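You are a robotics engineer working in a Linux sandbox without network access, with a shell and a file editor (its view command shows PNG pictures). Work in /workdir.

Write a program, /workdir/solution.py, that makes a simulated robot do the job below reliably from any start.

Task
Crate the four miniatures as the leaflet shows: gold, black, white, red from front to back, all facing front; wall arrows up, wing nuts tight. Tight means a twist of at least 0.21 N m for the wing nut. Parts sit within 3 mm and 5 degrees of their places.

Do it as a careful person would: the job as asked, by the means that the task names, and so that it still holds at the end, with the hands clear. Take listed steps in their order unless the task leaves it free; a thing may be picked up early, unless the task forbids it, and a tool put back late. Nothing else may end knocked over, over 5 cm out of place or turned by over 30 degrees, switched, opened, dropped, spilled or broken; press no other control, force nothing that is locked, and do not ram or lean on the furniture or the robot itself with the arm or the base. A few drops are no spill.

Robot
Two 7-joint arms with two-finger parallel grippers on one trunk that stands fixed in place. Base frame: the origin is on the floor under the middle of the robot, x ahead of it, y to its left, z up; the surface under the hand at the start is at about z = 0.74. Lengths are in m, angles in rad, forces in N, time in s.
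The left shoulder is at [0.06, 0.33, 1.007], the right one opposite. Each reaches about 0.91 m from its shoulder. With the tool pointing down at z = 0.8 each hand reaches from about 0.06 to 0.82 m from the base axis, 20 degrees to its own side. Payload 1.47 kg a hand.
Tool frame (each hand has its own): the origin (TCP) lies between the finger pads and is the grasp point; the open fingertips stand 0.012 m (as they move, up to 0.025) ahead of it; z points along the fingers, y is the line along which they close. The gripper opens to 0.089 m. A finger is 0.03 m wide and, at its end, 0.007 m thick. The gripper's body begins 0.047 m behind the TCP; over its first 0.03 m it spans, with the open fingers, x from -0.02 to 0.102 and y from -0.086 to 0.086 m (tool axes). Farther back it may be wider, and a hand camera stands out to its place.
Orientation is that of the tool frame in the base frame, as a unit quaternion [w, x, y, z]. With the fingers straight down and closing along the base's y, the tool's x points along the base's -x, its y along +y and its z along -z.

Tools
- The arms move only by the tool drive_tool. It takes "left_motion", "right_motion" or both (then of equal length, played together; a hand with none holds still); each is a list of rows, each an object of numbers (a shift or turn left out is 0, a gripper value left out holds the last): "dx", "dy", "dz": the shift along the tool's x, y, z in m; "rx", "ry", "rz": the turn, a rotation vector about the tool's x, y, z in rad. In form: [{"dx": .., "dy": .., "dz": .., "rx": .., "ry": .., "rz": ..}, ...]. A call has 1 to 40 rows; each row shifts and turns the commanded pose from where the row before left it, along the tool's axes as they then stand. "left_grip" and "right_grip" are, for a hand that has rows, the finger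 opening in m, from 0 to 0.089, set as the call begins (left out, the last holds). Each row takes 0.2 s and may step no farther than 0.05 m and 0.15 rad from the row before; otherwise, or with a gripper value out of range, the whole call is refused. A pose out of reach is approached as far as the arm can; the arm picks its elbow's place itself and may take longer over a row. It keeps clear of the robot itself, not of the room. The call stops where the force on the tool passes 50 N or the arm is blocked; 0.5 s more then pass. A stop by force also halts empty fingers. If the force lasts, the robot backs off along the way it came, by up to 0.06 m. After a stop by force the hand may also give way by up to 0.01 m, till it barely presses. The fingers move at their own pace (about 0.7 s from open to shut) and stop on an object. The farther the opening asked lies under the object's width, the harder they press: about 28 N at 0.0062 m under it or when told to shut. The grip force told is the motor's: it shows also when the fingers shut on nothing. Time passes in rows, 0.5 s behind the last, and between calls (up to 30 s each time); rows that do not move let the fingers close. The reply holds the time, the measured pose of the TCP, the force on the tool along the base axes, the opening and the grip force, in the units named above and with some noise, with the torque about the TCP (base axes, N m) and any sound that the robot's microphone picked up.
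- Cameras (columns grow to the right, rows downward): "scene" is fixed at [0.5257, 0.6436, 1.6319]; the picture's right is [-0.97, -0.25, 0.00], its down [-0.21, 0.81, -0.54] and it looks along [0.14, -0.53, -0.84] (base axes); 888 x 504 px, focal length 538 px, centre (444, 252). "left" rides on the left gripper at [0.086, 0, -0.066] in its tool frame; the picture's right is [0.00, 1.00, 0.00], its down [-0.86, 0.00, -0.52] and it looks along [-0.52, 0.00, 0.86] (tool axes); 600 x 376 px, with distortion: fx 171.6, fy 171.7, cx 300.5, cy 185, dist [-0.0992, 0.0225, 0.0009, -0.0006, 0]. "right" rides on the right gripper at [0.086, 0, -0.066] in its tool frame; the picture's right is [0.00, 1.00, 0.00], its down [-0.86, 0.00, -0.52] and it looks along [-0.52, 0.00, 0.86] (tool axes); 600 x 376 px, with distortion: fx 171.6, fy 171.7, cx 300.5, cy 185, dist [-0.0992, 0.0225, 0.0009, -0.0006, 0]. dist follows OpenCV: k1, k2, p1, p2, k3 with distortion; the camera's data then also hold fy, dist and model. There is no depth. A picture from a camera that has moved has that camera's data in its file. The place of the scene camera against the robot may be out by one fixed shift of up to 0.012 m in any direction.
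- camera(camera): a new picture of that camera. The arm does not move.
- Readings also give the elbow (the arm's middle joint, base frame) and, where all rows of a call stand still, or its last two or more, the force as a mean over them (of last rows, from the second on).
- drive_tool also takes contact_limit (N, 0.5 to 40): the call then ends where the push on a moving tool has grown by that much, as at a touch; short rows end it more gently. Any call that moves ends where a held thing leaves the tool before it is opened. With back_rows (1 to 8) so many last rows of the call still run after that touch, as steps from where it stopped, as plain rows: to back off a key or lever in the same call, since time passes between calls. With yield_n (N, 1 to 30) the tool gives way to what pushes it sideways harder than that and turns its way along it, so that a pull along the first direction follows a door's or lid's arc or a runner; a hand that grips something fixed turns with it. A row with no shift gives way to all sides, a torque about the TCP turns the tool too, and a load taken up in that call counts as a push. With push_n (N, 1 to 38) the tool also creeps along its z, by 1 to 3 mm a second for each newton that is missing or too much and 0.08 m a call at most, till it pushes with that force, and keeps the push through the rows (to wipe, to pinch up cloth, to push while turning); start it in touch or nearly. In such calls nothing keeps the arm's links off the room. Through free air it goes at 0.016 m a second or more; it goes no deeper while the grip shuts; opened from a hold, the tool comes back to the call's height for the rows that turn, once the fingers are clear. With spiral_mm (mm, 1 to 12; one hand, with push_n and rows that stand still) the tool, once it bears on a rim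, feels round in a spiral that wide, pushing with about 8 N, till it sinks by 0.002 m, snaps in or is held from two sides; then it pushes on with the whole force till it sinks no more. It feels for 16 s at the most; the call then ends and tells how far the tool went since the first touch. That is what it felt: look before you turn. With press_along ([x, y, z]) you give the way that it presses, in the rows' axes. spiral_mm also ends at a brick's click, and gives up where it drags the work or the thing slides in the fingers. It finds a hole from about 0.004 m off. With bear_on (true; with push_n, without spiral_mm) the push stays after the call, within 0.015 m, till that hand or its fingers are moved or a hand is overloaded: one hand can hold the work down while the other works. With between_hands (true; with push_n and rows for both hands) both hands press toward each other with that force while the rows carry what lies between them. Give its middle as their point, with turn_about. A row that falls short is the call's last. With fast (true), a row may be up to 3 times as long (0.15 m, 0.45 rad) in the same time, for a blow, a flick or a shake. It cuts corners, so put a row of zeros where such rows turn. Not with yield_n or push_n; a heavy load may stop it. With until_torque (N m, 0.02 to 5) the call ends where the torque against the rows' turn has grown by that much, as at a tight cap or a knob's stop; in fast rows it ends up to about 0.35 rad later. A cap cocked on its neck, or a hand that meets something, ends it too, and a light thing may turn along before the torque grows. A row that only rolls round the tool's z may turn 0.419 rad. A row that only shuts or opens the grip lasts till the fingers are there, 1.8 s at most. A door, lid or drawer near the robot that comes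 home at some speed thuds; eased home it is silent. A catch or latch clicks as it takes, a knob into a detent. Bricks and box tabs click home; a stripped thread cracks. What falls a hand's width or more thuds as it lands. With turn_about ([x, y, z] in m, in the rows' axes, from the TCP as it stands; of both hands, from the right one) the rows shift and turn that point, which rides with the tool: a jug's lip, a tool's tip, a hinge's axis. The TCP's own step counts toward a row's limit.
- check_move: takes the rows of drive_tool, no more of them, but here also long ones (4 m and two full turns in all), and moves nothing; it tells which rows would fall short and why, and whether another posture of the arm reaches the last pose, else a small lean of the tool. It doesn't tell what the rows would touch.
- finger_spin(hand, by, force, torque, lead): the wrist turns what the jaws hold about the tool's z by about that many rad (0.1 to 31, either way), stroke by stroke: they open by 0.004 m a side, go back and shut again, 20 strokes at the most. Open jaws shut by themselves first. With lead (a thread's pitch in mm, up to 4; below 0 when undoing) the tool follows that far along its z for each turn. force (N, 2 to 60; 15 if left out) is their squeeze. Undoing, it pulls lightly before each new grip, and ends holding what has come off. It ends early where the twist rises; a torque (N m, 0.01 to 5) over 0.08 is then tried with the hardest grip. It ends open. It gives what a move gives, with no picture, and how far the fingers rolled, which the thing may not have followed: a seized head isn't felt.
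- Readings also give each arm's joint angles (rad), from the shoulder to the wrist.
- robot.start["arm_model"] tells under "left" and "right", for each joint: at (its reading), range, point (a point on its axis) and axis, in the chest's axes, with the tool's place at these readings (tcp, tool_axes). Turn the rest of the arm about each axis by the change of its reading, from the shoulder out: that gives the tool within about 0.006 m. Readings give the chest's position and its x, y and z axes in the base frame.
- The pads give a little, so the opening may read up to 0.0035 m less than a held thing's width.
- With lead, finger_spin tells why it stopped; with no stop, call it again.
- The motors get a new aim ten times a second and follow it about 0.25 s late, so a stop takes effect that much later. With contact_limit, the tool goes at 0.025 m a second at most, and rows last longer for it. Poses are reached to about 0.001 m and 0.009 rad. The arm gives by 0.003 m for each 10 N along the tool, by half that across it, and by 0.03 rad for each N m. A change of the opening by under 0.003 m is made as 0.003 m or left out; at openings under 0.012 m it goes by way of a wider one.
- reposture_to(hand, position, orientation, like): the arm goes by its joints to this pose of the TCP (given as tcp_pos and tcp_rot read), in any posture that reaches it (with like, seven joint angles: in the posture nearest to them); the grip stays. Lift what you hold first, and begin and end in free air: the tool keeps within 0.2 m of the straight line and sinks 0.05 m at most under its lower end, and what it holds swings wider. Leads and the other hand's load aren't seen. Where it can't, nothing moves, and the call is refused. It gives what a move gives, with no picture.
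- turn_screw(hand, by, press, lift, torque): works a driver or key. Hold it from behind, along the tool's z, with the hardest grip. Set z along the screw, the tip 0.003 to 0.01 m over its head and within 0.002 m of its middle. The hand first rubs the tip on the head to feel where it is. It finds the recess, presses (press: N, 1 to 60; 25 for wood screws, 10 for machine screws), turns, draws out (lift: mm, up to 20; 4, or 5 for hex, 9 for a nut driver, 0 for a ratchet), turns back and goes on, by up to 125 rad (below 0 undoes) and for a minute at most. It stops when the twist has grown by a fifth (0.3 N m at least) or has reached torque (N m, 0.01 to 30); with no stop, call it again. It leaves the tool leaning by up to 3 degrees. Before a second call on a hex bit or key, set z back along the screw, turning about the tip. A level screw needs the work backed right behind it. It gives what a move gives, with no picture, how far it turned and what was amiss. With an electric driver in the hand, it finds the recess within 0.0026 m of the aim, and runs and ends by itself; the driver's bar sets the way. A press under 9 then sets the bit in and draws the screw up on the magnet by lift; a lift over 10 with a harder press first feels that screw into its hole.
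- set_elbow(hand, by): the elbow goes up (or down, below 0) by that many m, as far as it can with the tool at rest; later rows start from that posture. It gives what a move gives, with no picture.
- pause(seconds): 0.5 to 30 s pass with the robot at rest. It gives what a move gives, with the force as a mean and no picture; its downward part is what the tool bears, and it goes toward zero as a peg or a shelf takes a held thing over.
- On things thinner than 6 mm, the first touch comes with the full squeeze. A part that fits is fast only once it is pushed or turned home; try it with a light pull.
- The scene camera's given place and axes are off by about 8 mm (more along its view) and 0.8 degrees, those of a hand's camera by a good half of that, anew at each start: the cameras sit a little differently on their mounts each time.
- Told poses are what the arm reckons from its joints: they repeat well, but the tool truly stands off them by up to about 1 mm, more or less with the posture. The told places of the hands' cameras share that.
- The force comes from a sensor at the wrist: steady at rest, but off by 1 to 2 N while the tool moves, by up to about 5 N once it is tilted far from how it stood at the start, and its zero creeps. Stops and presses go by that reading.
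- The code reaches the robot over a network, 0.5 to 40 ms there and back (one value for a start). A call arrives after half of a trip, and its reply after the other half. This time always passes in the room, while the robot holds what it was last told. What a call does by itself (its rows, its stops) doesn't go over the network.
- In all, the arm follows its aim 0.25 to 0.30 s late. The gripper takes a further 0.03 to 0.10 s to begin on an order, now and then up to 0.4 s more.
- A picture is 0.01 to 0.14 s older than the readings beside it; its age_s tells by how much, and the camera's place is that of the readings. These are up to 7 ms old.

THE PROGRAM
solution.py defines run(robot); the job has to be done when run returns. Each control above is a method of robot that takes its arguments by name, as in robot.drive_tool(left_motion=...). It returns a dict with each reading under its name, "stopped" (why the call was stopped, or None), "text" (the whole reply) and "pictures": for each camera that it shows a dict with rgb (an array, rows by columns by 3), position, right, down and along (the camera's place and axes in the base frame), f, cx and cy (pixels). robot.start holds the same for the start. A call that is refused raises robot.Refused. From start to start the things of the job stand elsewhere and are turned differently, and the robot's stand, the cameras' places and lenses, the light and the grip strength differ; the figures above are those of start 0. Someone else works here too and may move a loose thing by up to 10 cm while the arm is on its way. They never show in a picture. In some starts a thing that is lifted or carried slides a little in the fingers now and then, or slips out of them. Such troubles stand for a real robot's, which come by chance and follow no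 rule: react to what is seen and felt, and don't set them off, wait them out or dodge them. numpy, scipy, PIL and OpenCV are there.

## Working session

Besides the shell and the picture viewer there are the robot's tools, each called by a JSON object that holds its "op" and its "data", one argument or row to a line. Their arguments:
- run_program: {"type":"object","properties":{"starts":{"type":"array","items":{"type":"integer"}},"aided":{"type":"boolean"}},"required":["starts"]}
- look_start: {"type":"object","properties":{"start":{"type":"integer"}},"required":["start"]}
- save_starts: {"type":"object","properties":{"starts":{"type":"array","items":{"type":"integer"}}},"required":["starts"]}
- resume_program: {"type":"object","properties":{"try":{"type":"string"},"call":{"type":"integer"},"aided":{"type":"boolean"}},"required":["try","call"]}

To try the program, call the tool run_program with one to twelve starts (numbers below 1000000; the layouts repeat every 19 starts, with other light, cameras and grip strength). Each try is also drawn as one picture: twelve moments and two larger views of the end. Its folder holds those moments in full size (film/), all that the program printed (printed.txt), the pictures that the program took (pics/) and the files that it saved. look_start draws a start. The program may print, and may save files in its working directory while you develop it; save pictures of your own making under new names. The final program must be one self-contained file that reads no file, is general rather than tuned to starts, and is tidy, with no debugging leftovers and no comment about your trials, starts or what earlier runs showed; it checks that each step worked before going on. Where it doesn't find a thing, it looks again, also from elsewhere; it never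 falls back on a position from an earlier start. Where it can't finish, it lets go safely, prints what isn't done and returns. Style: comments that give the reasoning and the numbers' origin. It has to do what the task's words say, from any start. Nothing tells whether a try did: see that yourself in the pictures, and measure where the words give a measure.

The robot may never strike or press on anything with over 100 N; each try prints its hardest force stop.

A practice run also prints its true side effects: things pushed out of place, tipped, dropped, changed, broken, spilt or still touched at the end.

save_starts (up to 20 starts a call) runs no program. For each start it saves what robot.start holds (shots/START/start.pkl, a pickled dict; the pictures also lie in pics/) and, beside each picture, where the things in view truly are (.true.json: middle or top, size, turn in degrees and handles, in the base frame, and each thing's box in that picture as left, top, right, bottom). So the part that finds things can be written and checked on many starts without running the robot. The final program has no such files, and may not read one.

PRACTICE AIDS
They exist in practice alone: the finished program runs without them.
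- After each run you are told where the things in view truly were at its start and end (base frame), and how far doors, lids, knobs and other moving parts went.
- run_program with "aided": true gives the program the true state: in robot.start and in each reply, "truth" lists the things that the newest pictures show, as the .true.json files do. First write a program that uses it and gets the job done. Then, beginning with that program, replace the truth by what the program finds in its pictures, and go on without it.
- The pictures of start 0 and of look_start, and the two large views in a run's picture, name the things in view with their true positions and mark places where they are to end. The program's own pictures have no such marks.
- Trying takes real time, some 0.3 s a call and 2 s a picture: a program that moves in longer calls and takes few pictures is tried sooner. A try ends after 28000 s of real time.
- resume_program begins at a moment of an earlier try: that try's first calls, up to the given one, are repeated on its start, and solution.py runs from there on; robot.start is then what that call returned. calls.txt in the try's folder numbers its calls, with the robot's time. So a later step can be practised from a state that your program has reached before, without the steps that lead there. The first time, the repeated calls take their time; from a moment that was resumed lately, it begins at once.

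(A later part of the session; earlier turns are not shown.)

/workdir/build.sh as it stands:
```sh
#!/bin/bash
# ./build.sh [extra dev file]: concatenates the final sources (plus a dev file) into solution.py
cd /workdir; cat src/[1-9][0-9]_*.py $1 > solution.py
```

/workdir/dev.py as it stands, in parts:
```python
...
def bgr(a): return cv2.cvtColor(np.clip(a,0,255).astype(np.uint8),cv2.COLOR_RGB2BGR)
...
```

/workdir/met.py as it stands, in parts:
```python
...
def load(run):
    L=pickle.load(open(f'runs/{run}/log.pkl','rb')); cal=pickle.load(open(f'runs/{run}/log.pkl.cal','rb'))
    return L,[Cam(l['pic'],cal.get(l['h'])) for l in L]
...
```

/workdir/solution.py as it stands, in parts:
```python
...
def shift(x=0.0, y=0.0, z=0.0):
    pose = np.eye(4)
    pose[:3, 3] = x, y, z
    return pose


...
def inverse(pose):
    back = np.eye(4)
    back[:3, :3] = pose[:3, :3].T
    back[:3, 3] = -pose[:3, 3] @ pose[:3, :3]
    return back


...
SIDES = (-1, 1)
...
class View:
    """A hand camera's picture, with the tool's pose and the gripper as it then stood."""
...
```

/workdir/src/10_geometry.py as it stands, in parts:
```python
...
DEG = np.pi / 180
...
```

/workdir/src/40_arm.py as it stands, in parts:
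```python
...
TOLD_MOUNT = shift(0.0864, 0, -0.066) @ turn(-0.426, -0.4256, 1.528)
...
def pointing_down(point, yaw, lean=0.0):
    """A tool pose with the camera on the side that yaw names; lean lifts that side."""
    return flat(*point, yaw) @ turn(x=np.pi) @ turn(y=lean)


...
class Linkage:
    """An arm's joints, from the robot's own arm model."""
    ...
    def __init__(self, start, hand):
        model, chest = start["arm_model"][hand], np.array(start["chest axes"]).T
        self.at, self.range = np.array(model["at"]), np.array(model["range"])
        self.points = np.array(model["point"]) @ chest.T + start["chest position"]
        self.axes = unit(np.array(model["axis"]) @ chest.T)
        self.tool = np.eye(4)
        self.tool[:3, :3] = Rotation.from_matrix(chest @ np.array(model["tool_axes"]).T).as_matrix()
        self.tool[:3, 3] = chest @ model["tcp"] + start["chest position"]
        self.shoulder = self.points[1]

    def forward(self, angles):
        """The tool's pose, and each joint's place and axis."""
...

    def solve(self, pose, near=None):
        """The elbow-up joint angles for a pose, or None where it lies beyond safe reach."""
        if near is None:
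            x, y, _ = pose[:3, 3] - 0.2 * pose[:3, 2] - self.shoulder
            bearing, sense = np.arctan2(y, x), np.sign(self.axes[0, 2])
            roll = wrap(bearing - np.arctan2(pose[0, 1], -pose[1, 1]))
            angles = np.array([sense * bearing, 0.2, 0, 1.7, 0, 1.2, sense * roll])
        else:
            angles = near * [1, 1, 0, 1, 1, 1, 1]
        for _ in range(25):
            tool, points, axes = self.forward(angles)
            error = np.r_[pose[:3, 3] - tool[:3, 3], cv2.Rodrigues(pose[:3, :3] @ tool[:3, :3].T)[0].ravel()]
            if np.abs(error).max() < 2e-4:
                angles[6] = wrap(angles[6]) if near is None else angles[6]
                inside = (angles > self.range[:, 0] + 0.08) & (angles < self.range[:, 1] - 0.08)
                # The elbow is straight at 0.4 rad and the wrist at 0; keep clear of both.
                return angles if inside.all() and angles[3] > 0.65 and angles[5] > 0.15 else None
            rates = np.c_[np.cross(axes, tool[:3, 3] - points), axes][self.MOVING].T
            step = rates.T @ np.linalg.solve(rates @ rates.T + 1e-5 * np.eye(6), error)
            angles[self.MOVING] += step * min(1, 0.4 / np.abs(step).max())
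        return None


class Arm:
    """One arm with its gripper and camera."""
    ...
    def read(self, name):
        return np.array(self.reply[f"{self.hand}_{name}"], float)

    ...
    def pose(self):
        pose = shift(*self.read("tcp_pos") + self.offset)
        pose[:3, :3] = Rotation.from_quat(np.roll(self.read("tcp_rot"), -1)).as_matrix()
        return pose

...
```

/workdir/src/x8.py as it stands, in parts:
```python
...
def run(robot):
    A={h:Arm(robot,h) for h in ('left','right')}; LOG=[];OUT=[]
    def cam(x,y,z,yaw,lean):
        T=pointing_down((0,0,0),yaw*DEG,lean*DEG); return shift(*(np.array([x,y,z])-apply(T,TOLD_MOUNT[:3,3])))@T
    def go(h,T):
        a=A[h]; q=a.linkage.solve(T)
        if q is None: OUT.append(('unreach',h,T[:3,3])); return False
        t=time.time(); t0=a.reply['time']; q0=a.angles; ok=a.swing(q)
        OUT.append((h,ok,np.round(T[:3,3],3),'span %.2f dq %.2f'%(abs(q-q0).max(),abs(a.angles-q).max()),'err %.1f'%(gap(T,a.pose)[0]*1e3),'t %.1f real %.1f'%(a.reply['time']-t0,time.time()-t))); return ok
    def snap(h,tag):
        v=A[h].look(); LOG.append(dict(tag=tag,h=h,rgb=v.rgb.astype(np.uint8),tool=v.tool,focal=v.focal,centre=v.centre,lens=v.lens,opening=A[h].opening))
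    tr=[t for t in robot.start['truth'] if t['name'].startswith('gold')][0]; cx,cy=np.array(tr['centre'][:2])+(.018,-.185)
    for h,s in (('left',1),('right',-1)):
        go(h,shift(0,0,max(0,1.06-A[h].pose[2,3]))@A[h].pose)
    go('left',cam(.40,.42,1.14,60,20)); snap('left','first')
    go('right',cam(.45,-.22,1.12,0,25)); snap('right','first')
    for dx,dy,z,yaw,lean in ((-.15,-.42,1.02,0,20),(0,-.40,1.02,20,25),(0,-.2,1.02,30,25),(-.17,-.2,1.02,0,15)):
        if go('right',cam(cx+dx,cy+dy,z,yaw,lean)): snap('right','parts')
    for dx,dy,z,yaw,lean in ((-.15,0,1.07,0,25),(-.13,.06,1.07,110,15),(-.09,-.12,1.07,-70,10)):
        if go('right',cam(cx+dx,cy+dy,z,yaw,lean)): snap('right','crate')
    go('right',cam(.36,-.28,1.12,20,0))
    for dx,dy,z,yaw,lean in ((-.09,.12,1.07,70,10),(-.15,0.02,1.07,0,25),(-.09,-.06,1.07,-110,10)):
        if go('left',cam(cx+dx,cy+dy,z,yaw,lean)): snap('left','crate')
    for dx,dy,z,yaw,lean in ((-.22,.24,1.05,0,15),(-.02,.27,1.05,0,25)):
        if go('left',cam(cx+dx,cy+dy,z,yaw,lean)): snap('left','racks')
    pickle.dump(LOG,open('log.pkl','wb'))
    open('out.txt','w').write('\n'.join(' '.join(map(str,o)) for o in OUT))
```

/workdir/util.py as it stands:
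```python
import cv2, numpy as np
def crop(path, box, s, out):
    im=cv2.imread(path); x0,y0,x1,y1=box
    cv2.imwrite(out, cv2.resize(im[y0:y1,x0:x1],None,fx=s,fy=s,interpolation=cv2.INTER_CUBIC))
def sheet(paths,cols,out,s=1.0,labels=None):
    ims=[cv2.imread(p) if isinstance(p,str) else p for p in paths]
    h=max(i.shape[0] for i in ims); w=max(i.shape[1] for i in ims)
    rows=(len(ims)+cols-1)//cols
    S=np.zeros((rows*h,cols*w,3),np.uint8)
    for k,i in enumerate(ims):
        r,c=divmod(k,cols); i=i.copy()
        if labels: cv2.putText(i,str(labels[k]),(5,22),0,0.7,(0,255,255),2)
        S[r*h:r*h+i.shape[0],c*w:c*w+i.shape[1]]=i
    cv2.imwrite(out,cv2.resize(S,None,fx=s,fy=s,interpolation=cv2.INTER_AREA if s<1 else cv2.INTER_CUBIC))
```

```bash
cd /workdir; ls runs; cat runs/010_start20/out.txt; echo; grep -h -E 'False|unreach' runs/010*/out.txt; stat -c '%y %n' runs/010*/log.pkl
```

```text
002_start0
003_start3
004_start3
005_start3
006_start3
007_start3
008_start3
009_start0
009_start9
010_start20
010_start21
010_start24
010_start25
left True [0.423 0.19  1.087] span 0.64 dq 0.01 err 0.2 t 1.5 real 1.3
right True [ 0.443 -0.131  1.06 ] span 0.45 dq 0.01 err 0.5 t 2.8 real 1.0
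left True [0.371 0.369 1.048] span 4.00 dq 0.03 err 0.5 t 6.4 real 3.2
right True [ 0.4   -0.22   1.024] span 3.17 dq 0.02 err 0.2 t 9.4 real 2.8
right True [ 0.376 -0.335  0.928] span 0.52 dq 0.00 err 0.3 t 1.4 real 1.0
right True [ 0.538 -0.332  0.924] span 0.68 dq 0.02 err 0.0 t 1.7 real 1.3
right True [ 0.541 -0.14   0.924] span 0.39 dq 0.22 err 1.0 t 1.2 real 1.1
right True [ 0.349 -0.115  0.934] span 1.20 dq 0.03 err 0.6 t 2.1 real 1.6
right True [0.385 0.085 0.974] span 0.59 dq 0.09 err 0.8 t 1.4 real 0.9
right True [0.478 0.083 0.984] span 2.67 dq 0.04 err 0.5 t 3.8 real 2.1
right True [0.47  0.034 0.99 ] span 3.39 dq 0.02 err 0.4 t 4.5 real 2.8
right True [ 0.279 -0.31   1.054] span 2.31 dq 0.00 err 0.5 t 3.4 real 2.7
left True [0.47  0.136 0.99 ] span 0.68 dq 0.06 err 1.8 t 26.1 real 1.8
left True [0.385 0.105 0.974] span 0.81 dq 0.03 err 0.9 t 2.5 real 2.2
left True [0.52  0.094 0.99 ] span 2.57 dq 0.04 err 0.8 t 3.6 real 2.7
left True [0.299 0.325 0.964] span 1.62 dq 0.00 err 0.6 t 2.6 real 1.9
left True [0.515 0.355 0.954] span 0.89 dq 0.01 err 0.5 t 1.8 real 1.2
unreach right [ 0.27638389 -0.335       0.92842975]
right False [ 0.249 -0.115  0.934] span 1.27 dq 0.54 err 67.2 t 1.7 real 1.0
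left False [0.199 0.325 0.964] span 1.61 dq 1.61 err 321.1 t 0.0 real 0.1
unreach left [0.4544 0.2806 1.06  ]
right False [ 0.299 -0.115  0.934] span 1.23 dq 0.14 err 14.7 t 2.1 real 1.6
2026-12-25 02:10:10.703496066 +0000 runs/010_start20/log.pkl
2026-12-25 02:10:18.740395524 +0000 runs/010_start21/log.pkl
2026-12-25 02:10:09.147496009 +0000 runs/010_start24/log.pkl
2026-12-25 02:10:11.984385737 +0000 runs/010_start25/log.pkl
```

```bash
cd /workdir; cat runs/010_start25/calls.txt | sed -n 10,16p | cut -c1-400; cat runs/010_start24/out.txt; ls runs/010_start24 runs/010_start24/film
```

```text
10 15.8 s reposture_to
11 15.8 s camera
12 17.9 s reposture_to
13 19.3 s reposture_to
14 19.3 s camera
15 24.0 s reposture_to
16 24.0 s camera
left True [0.346 0.183 1.12 ] span 0.46 dq 0.00 err 0.4 t 1.3 real 1.1
right True [ 0.372 -0.121  1.116] span 0.31 dq 0.00 err 0.2 t 2.4 real 0.9
left True [0.371 0.369 1.048] span 3.90 dq 0.03 err 0.2 t 6.2 real 4.6
right True [ 0.4   -0.22   1.024] span 3.06 dq 0.02 err 0.4 t 9.4 real 2.8
unreach right [ 0.27638389 -0.335       0.92842975]
right True [ 0.438 -0.332  0.924] span 1.18 dq 0.01 err 0.8 t 2.1 real 1.5
right True [ 0.441 -0.14   0.924] span 0.55 dq 0.01 err 0.7 t 2.3 real 1.6
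right False [ 0.249 -0.115  0.934] span 1.27 dq 0.54 err 67.2 t 1.7 real 1.0
right True [0.285 0.085 0.974] span 0.92 dq 0.07 err 0.3 t 1.9 real 1.3
right True [0.378 0.083 0.984] span 2.74 dq 0.12 err 0.7 t 4.6 real 2.6
right True [0.37  0.034 0.99 ] span 3.44 dq 0.12 err 0.7 t 4.7 real 3.1
right True [ 0.279 -0.31   1.054] span 2.45 dq 0.01 err 0.5 t 3.6 real 3.1
left True [0.37  0.136 0.99 ] span 0.73 dq 0.01 err 0.8 t 26.8 real 1.3
left True [0.285 0.105 0.974] span 0.71 dq 0.04 err 0.7 t 1.6 real 1.2
left True [0.42  0.094 0.99 ] span 2.72 dq 0.03 err 0.4 t 3.9 real 2.9
left False [0.199 0.325 0.964] span 1.61 dq 1.61 err 321.1 t 0.0 real 0.1
left True [0.415 0.355 0.954] span 1.37 dq 0.01 err 0.4 t 2.4 real 1.7runs/010_start24:
calls.txt
film
film.png
log.pkl
out.txt
pics
printed.txt
solution.py

runs/010_start24/film:
00_0s.png
01_8s.png
02_8s.png
03_14s.png
04_20s.png
05_20s.png
06_29s.png
07_29s.png
08_34s.png
09_40s.png
10_40s.png
11_42s.png
```

View /workdir/runs/010_start24/film.png

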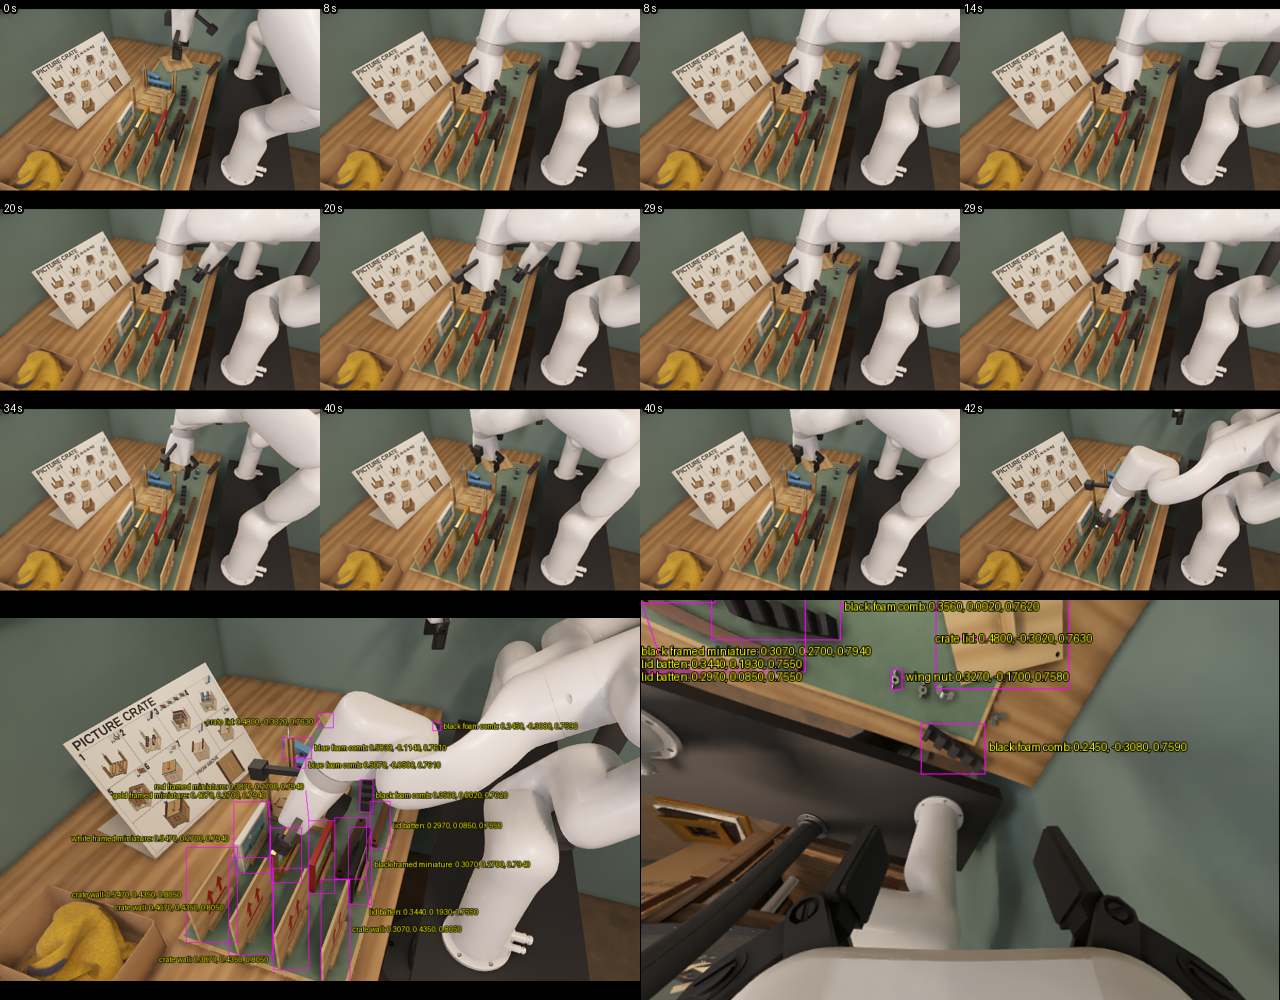

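```bash
cd /workdir; python - <<'EOF'
from dev import *
s=pickle.load(open('shots/3/start.pkl','rb'))
K={h:Linkage(s,h) for h in ('left','right')}
for h,p,yaw,lean in (('right',(.249,-.115,.934),0,15),('right',(.299,-.115,.934),0,15),('right',(.349,-.115,.934),0,15),('right',(.541,-.14,.924),30,25),('left',(.199,.325,.964),0,15),('left',(.299,.325,.964),0,15),('right',(.326,-.335,.928),0,20),('right',(.327,-.32,.783),0,0)):
    print(h,p,K[h].solve(pointing_down(p,yaw*DEG,lean*DEG)))
L=pickle.load(open('runs/010_start25/log.pkl','rb'))
ims=[bgr(e['rgb']) for e in L]
sheet(ims[:12],3,'v/a.png',0.85,[e['tag'] for e in L])
EOF
cat runs/010_start25/out.txt | head -9
```

```text
right (0.249, -0.115, 0.934) [ 1.   -0.77  0.    2.82 -0.27  0.96  1.14]
right (0.299, -0.115, 0.934) [ 0.84 -0.63  0.    2.75 -0.26  0.86  1.  ]
right (0.349, -0.115, 0.934) [ 0.72 -0.48  0.    2.66 -0.24  0.78  0.88]
right (0.541, -0.14, 0.924) [ 0.37 -0.02  0.    2.37  0.18  0.37 -0.31]
left (0.199, 0.325, 0.964) [ 0.07 -1.77  0.    3.02 -0.02  1.64  0.06]
left (0.299, 0.325, 0.964) [ 0.03 -1.17  0.    2.93 -0.01  1.12  0.03]
right (0.326, -0.335, 0.928) [-0.02 -1.1   0.    3.04  0.01  0.85 -0.03]
right (0.327, -0.32, 0.783) [ 0.04 -0.28  0.    2.96 -0.    0.46  0.04]
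unreach left [0.4544 0.2806 1.06  ]
right True [ 0.447 -0.12   1.06 ] span 0.20 dq 0.00 err 0.3 t 1.0 real 0.8
left True [0.371 0.369 1.048] span 3.78 dq 0.03 err 0.4 t 6.0 real 4.4
right True [ 0.4   -0.22   1.024] span 3.15 dq 0.02 err 0.6 t 9.3 real 3.6
right True [ 0.326 -0.335  0.928] span 0.52 dq 0.01 err 0.4 t 1.5 real 1.0
right True [ 0.488 -0.332  0.924] span 0.79 dq 0.01 err 0.6 t 1.8 real 1.1
right True [ 0.491 -0.14   0.924] span 0.48 dq 0.03 err 1.5 t 2.2 real 1.6
right False [ 0.299 -0.115  0.934] span 1.23 dq 0.14 err 14.7 t 2.1 real 1.6
right True [0.335 0.085 0.974] span 0.59 dq 0.08 err 0.5 t 1.4 real 1.3
```

View /workdir/v/a.png

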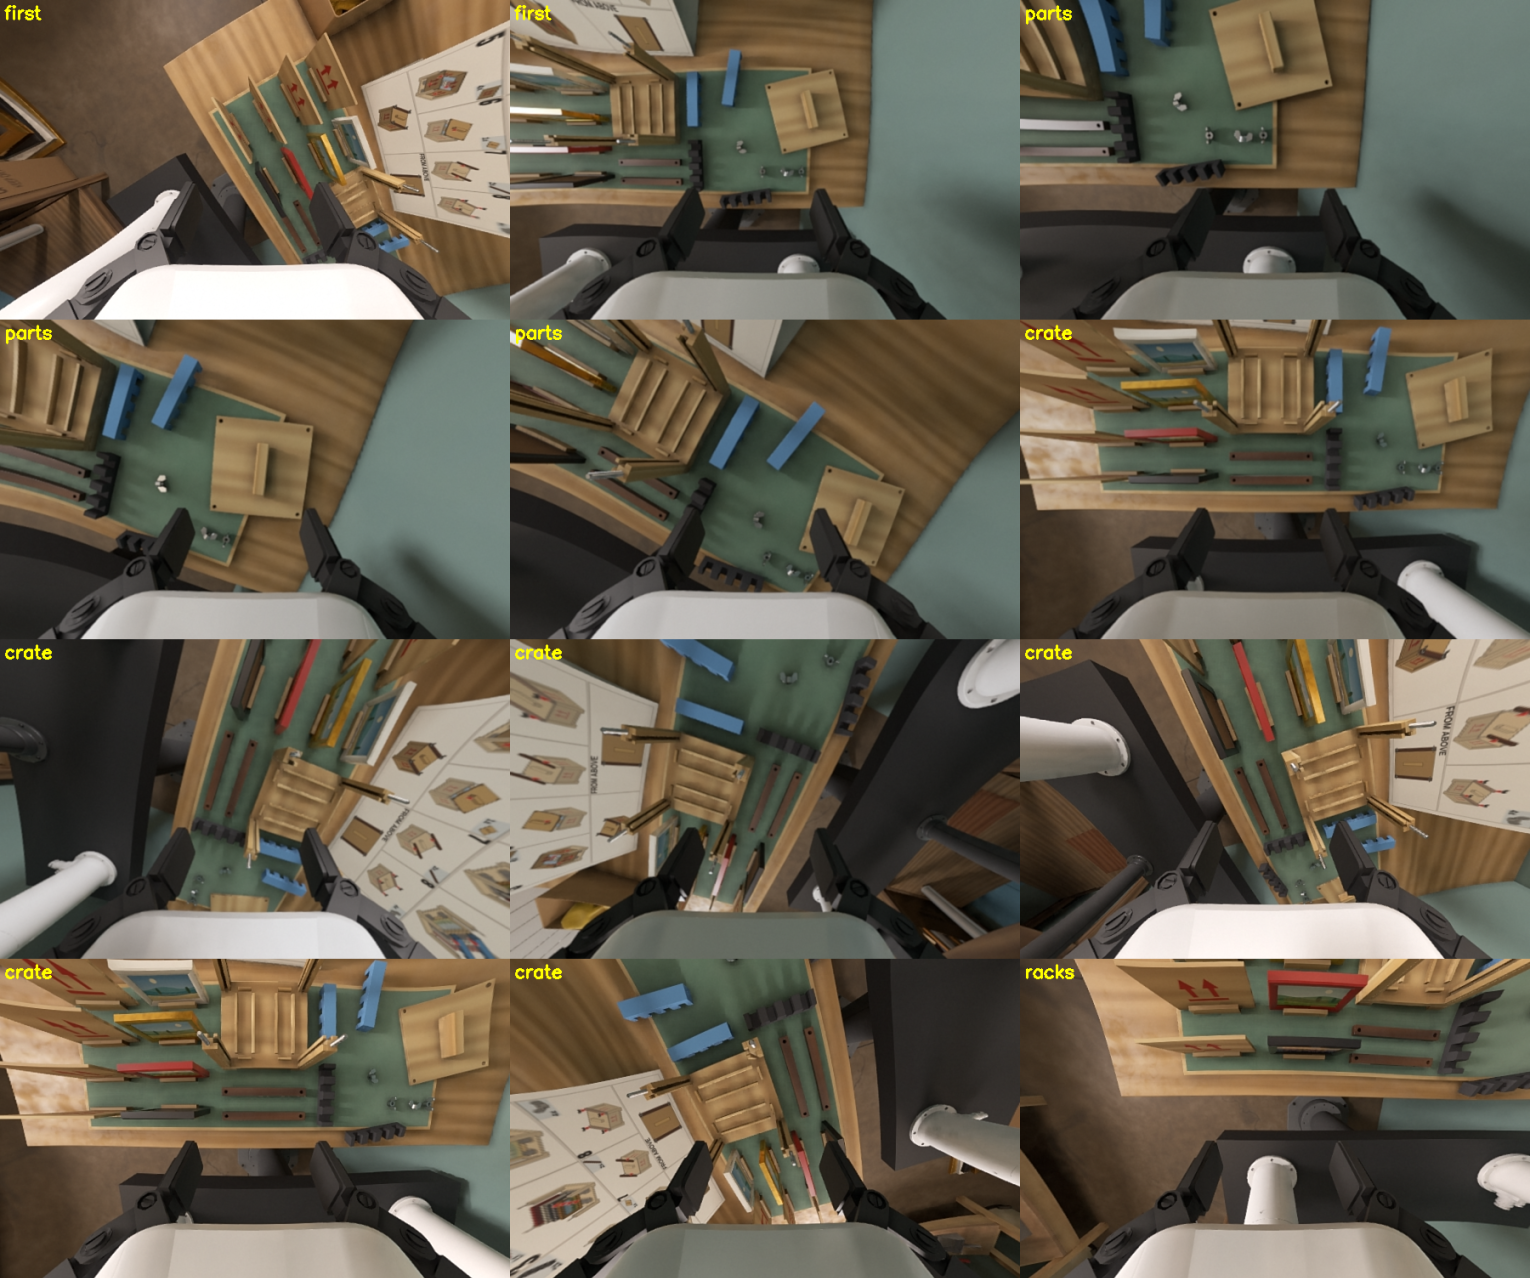

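```bash
cd /workdir
python - <<'EOF'
s=open('src/40_arm.py').read()
s=s.replace('''    def solve(self, pose, near=None):''','''    def bulges(self, angles):
        """Balls (middle, radius) that cover the links; the elbow's motor stands out by 0.125 m."""
        _, points, axes = self.forward(angles)
        balls = [np.r_[points[joint] + share * (points[joint + 1] - points[joint]) + side * aside * axes[axis], radius]
                 for joint, share, axis, aside, radius in ((1, 0.0, 1, 0.03, 0.07), (1, 0.6, 1, 0.02, 0.06),
                                                           (3, 0.0, 3, 0.065, 0.06), (3, 0.35, 3, 0.05, 0.05),
                                                           (3, 0.7, 3, 0.01, 0.05), (5, 0.0, 5, 0.03, 0.052),
                                                           (5, 1.0, 5, 0.0, 0.045))
                 for side in SIDES]
        return np.array(balls + [np.r_[points[6] + up * axes[6] * self.wrist_up, 0.048] for up in (0.05, 0.1)])

    def solve(self, pose, near=None):''').replace('''        self.shoulder = self.points[1]
''','''        self.shoulder = self.points[1]
        self.wrist_up = -np.sign(self.axes[6] @ self.tool[:3, 2])
''')
open('src/40_arm.py','w').write(s)
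s=open('src/x8.py').read()
s=s.replace("        t=time.time(); t0","        B=a.linkage.bulges(q)\n        if (B[:,1]-B[:,3]).min()<cy-.6+.012 or q[1]<-1.2: OUT.append(('wall',h,T[:3,3])); return False\n        t=time.time(); t0")
s=s.replace("((-.15,-.42,1.02,0,20),(0,-.40,1.02,20,25),(0,-.2,1.02,30,25),(-.17,-.2,1.02,0,15))","((-.09,-.42,1.02,0,8),(.03,-.40,1.02,20,25),(.03,-.2,1.02,30,20),(-.09,-.2,1.02,0,5))").replace("(-.22,.24,1.05,0,15)","(-.12,.24,1.07,0,8)")
s=s.replace("    go('right',cam(.36,-.28,1.12,20,0))","    go('right',cam(.47,-.33,1.15,0,0))")
s=s.replace("    for h,s in (('left',1),('right',-1)):\n        go(h,shift(0,0,max(0,1.06-A[h].pose[2,3]))@A[h].pose)\n","")
s=s.replace("    pickle.dump","    if cx>.68 or cx<.5:\n        go('left',pointing_down((.4,.1,1.15),-90*DEG,100*DEG)); snap('left','wall')\n    pickle.dump")
open('src/x8.py','w').write(s)
EOF
./build.sh src/x8.py
```

```text
(no output)
```

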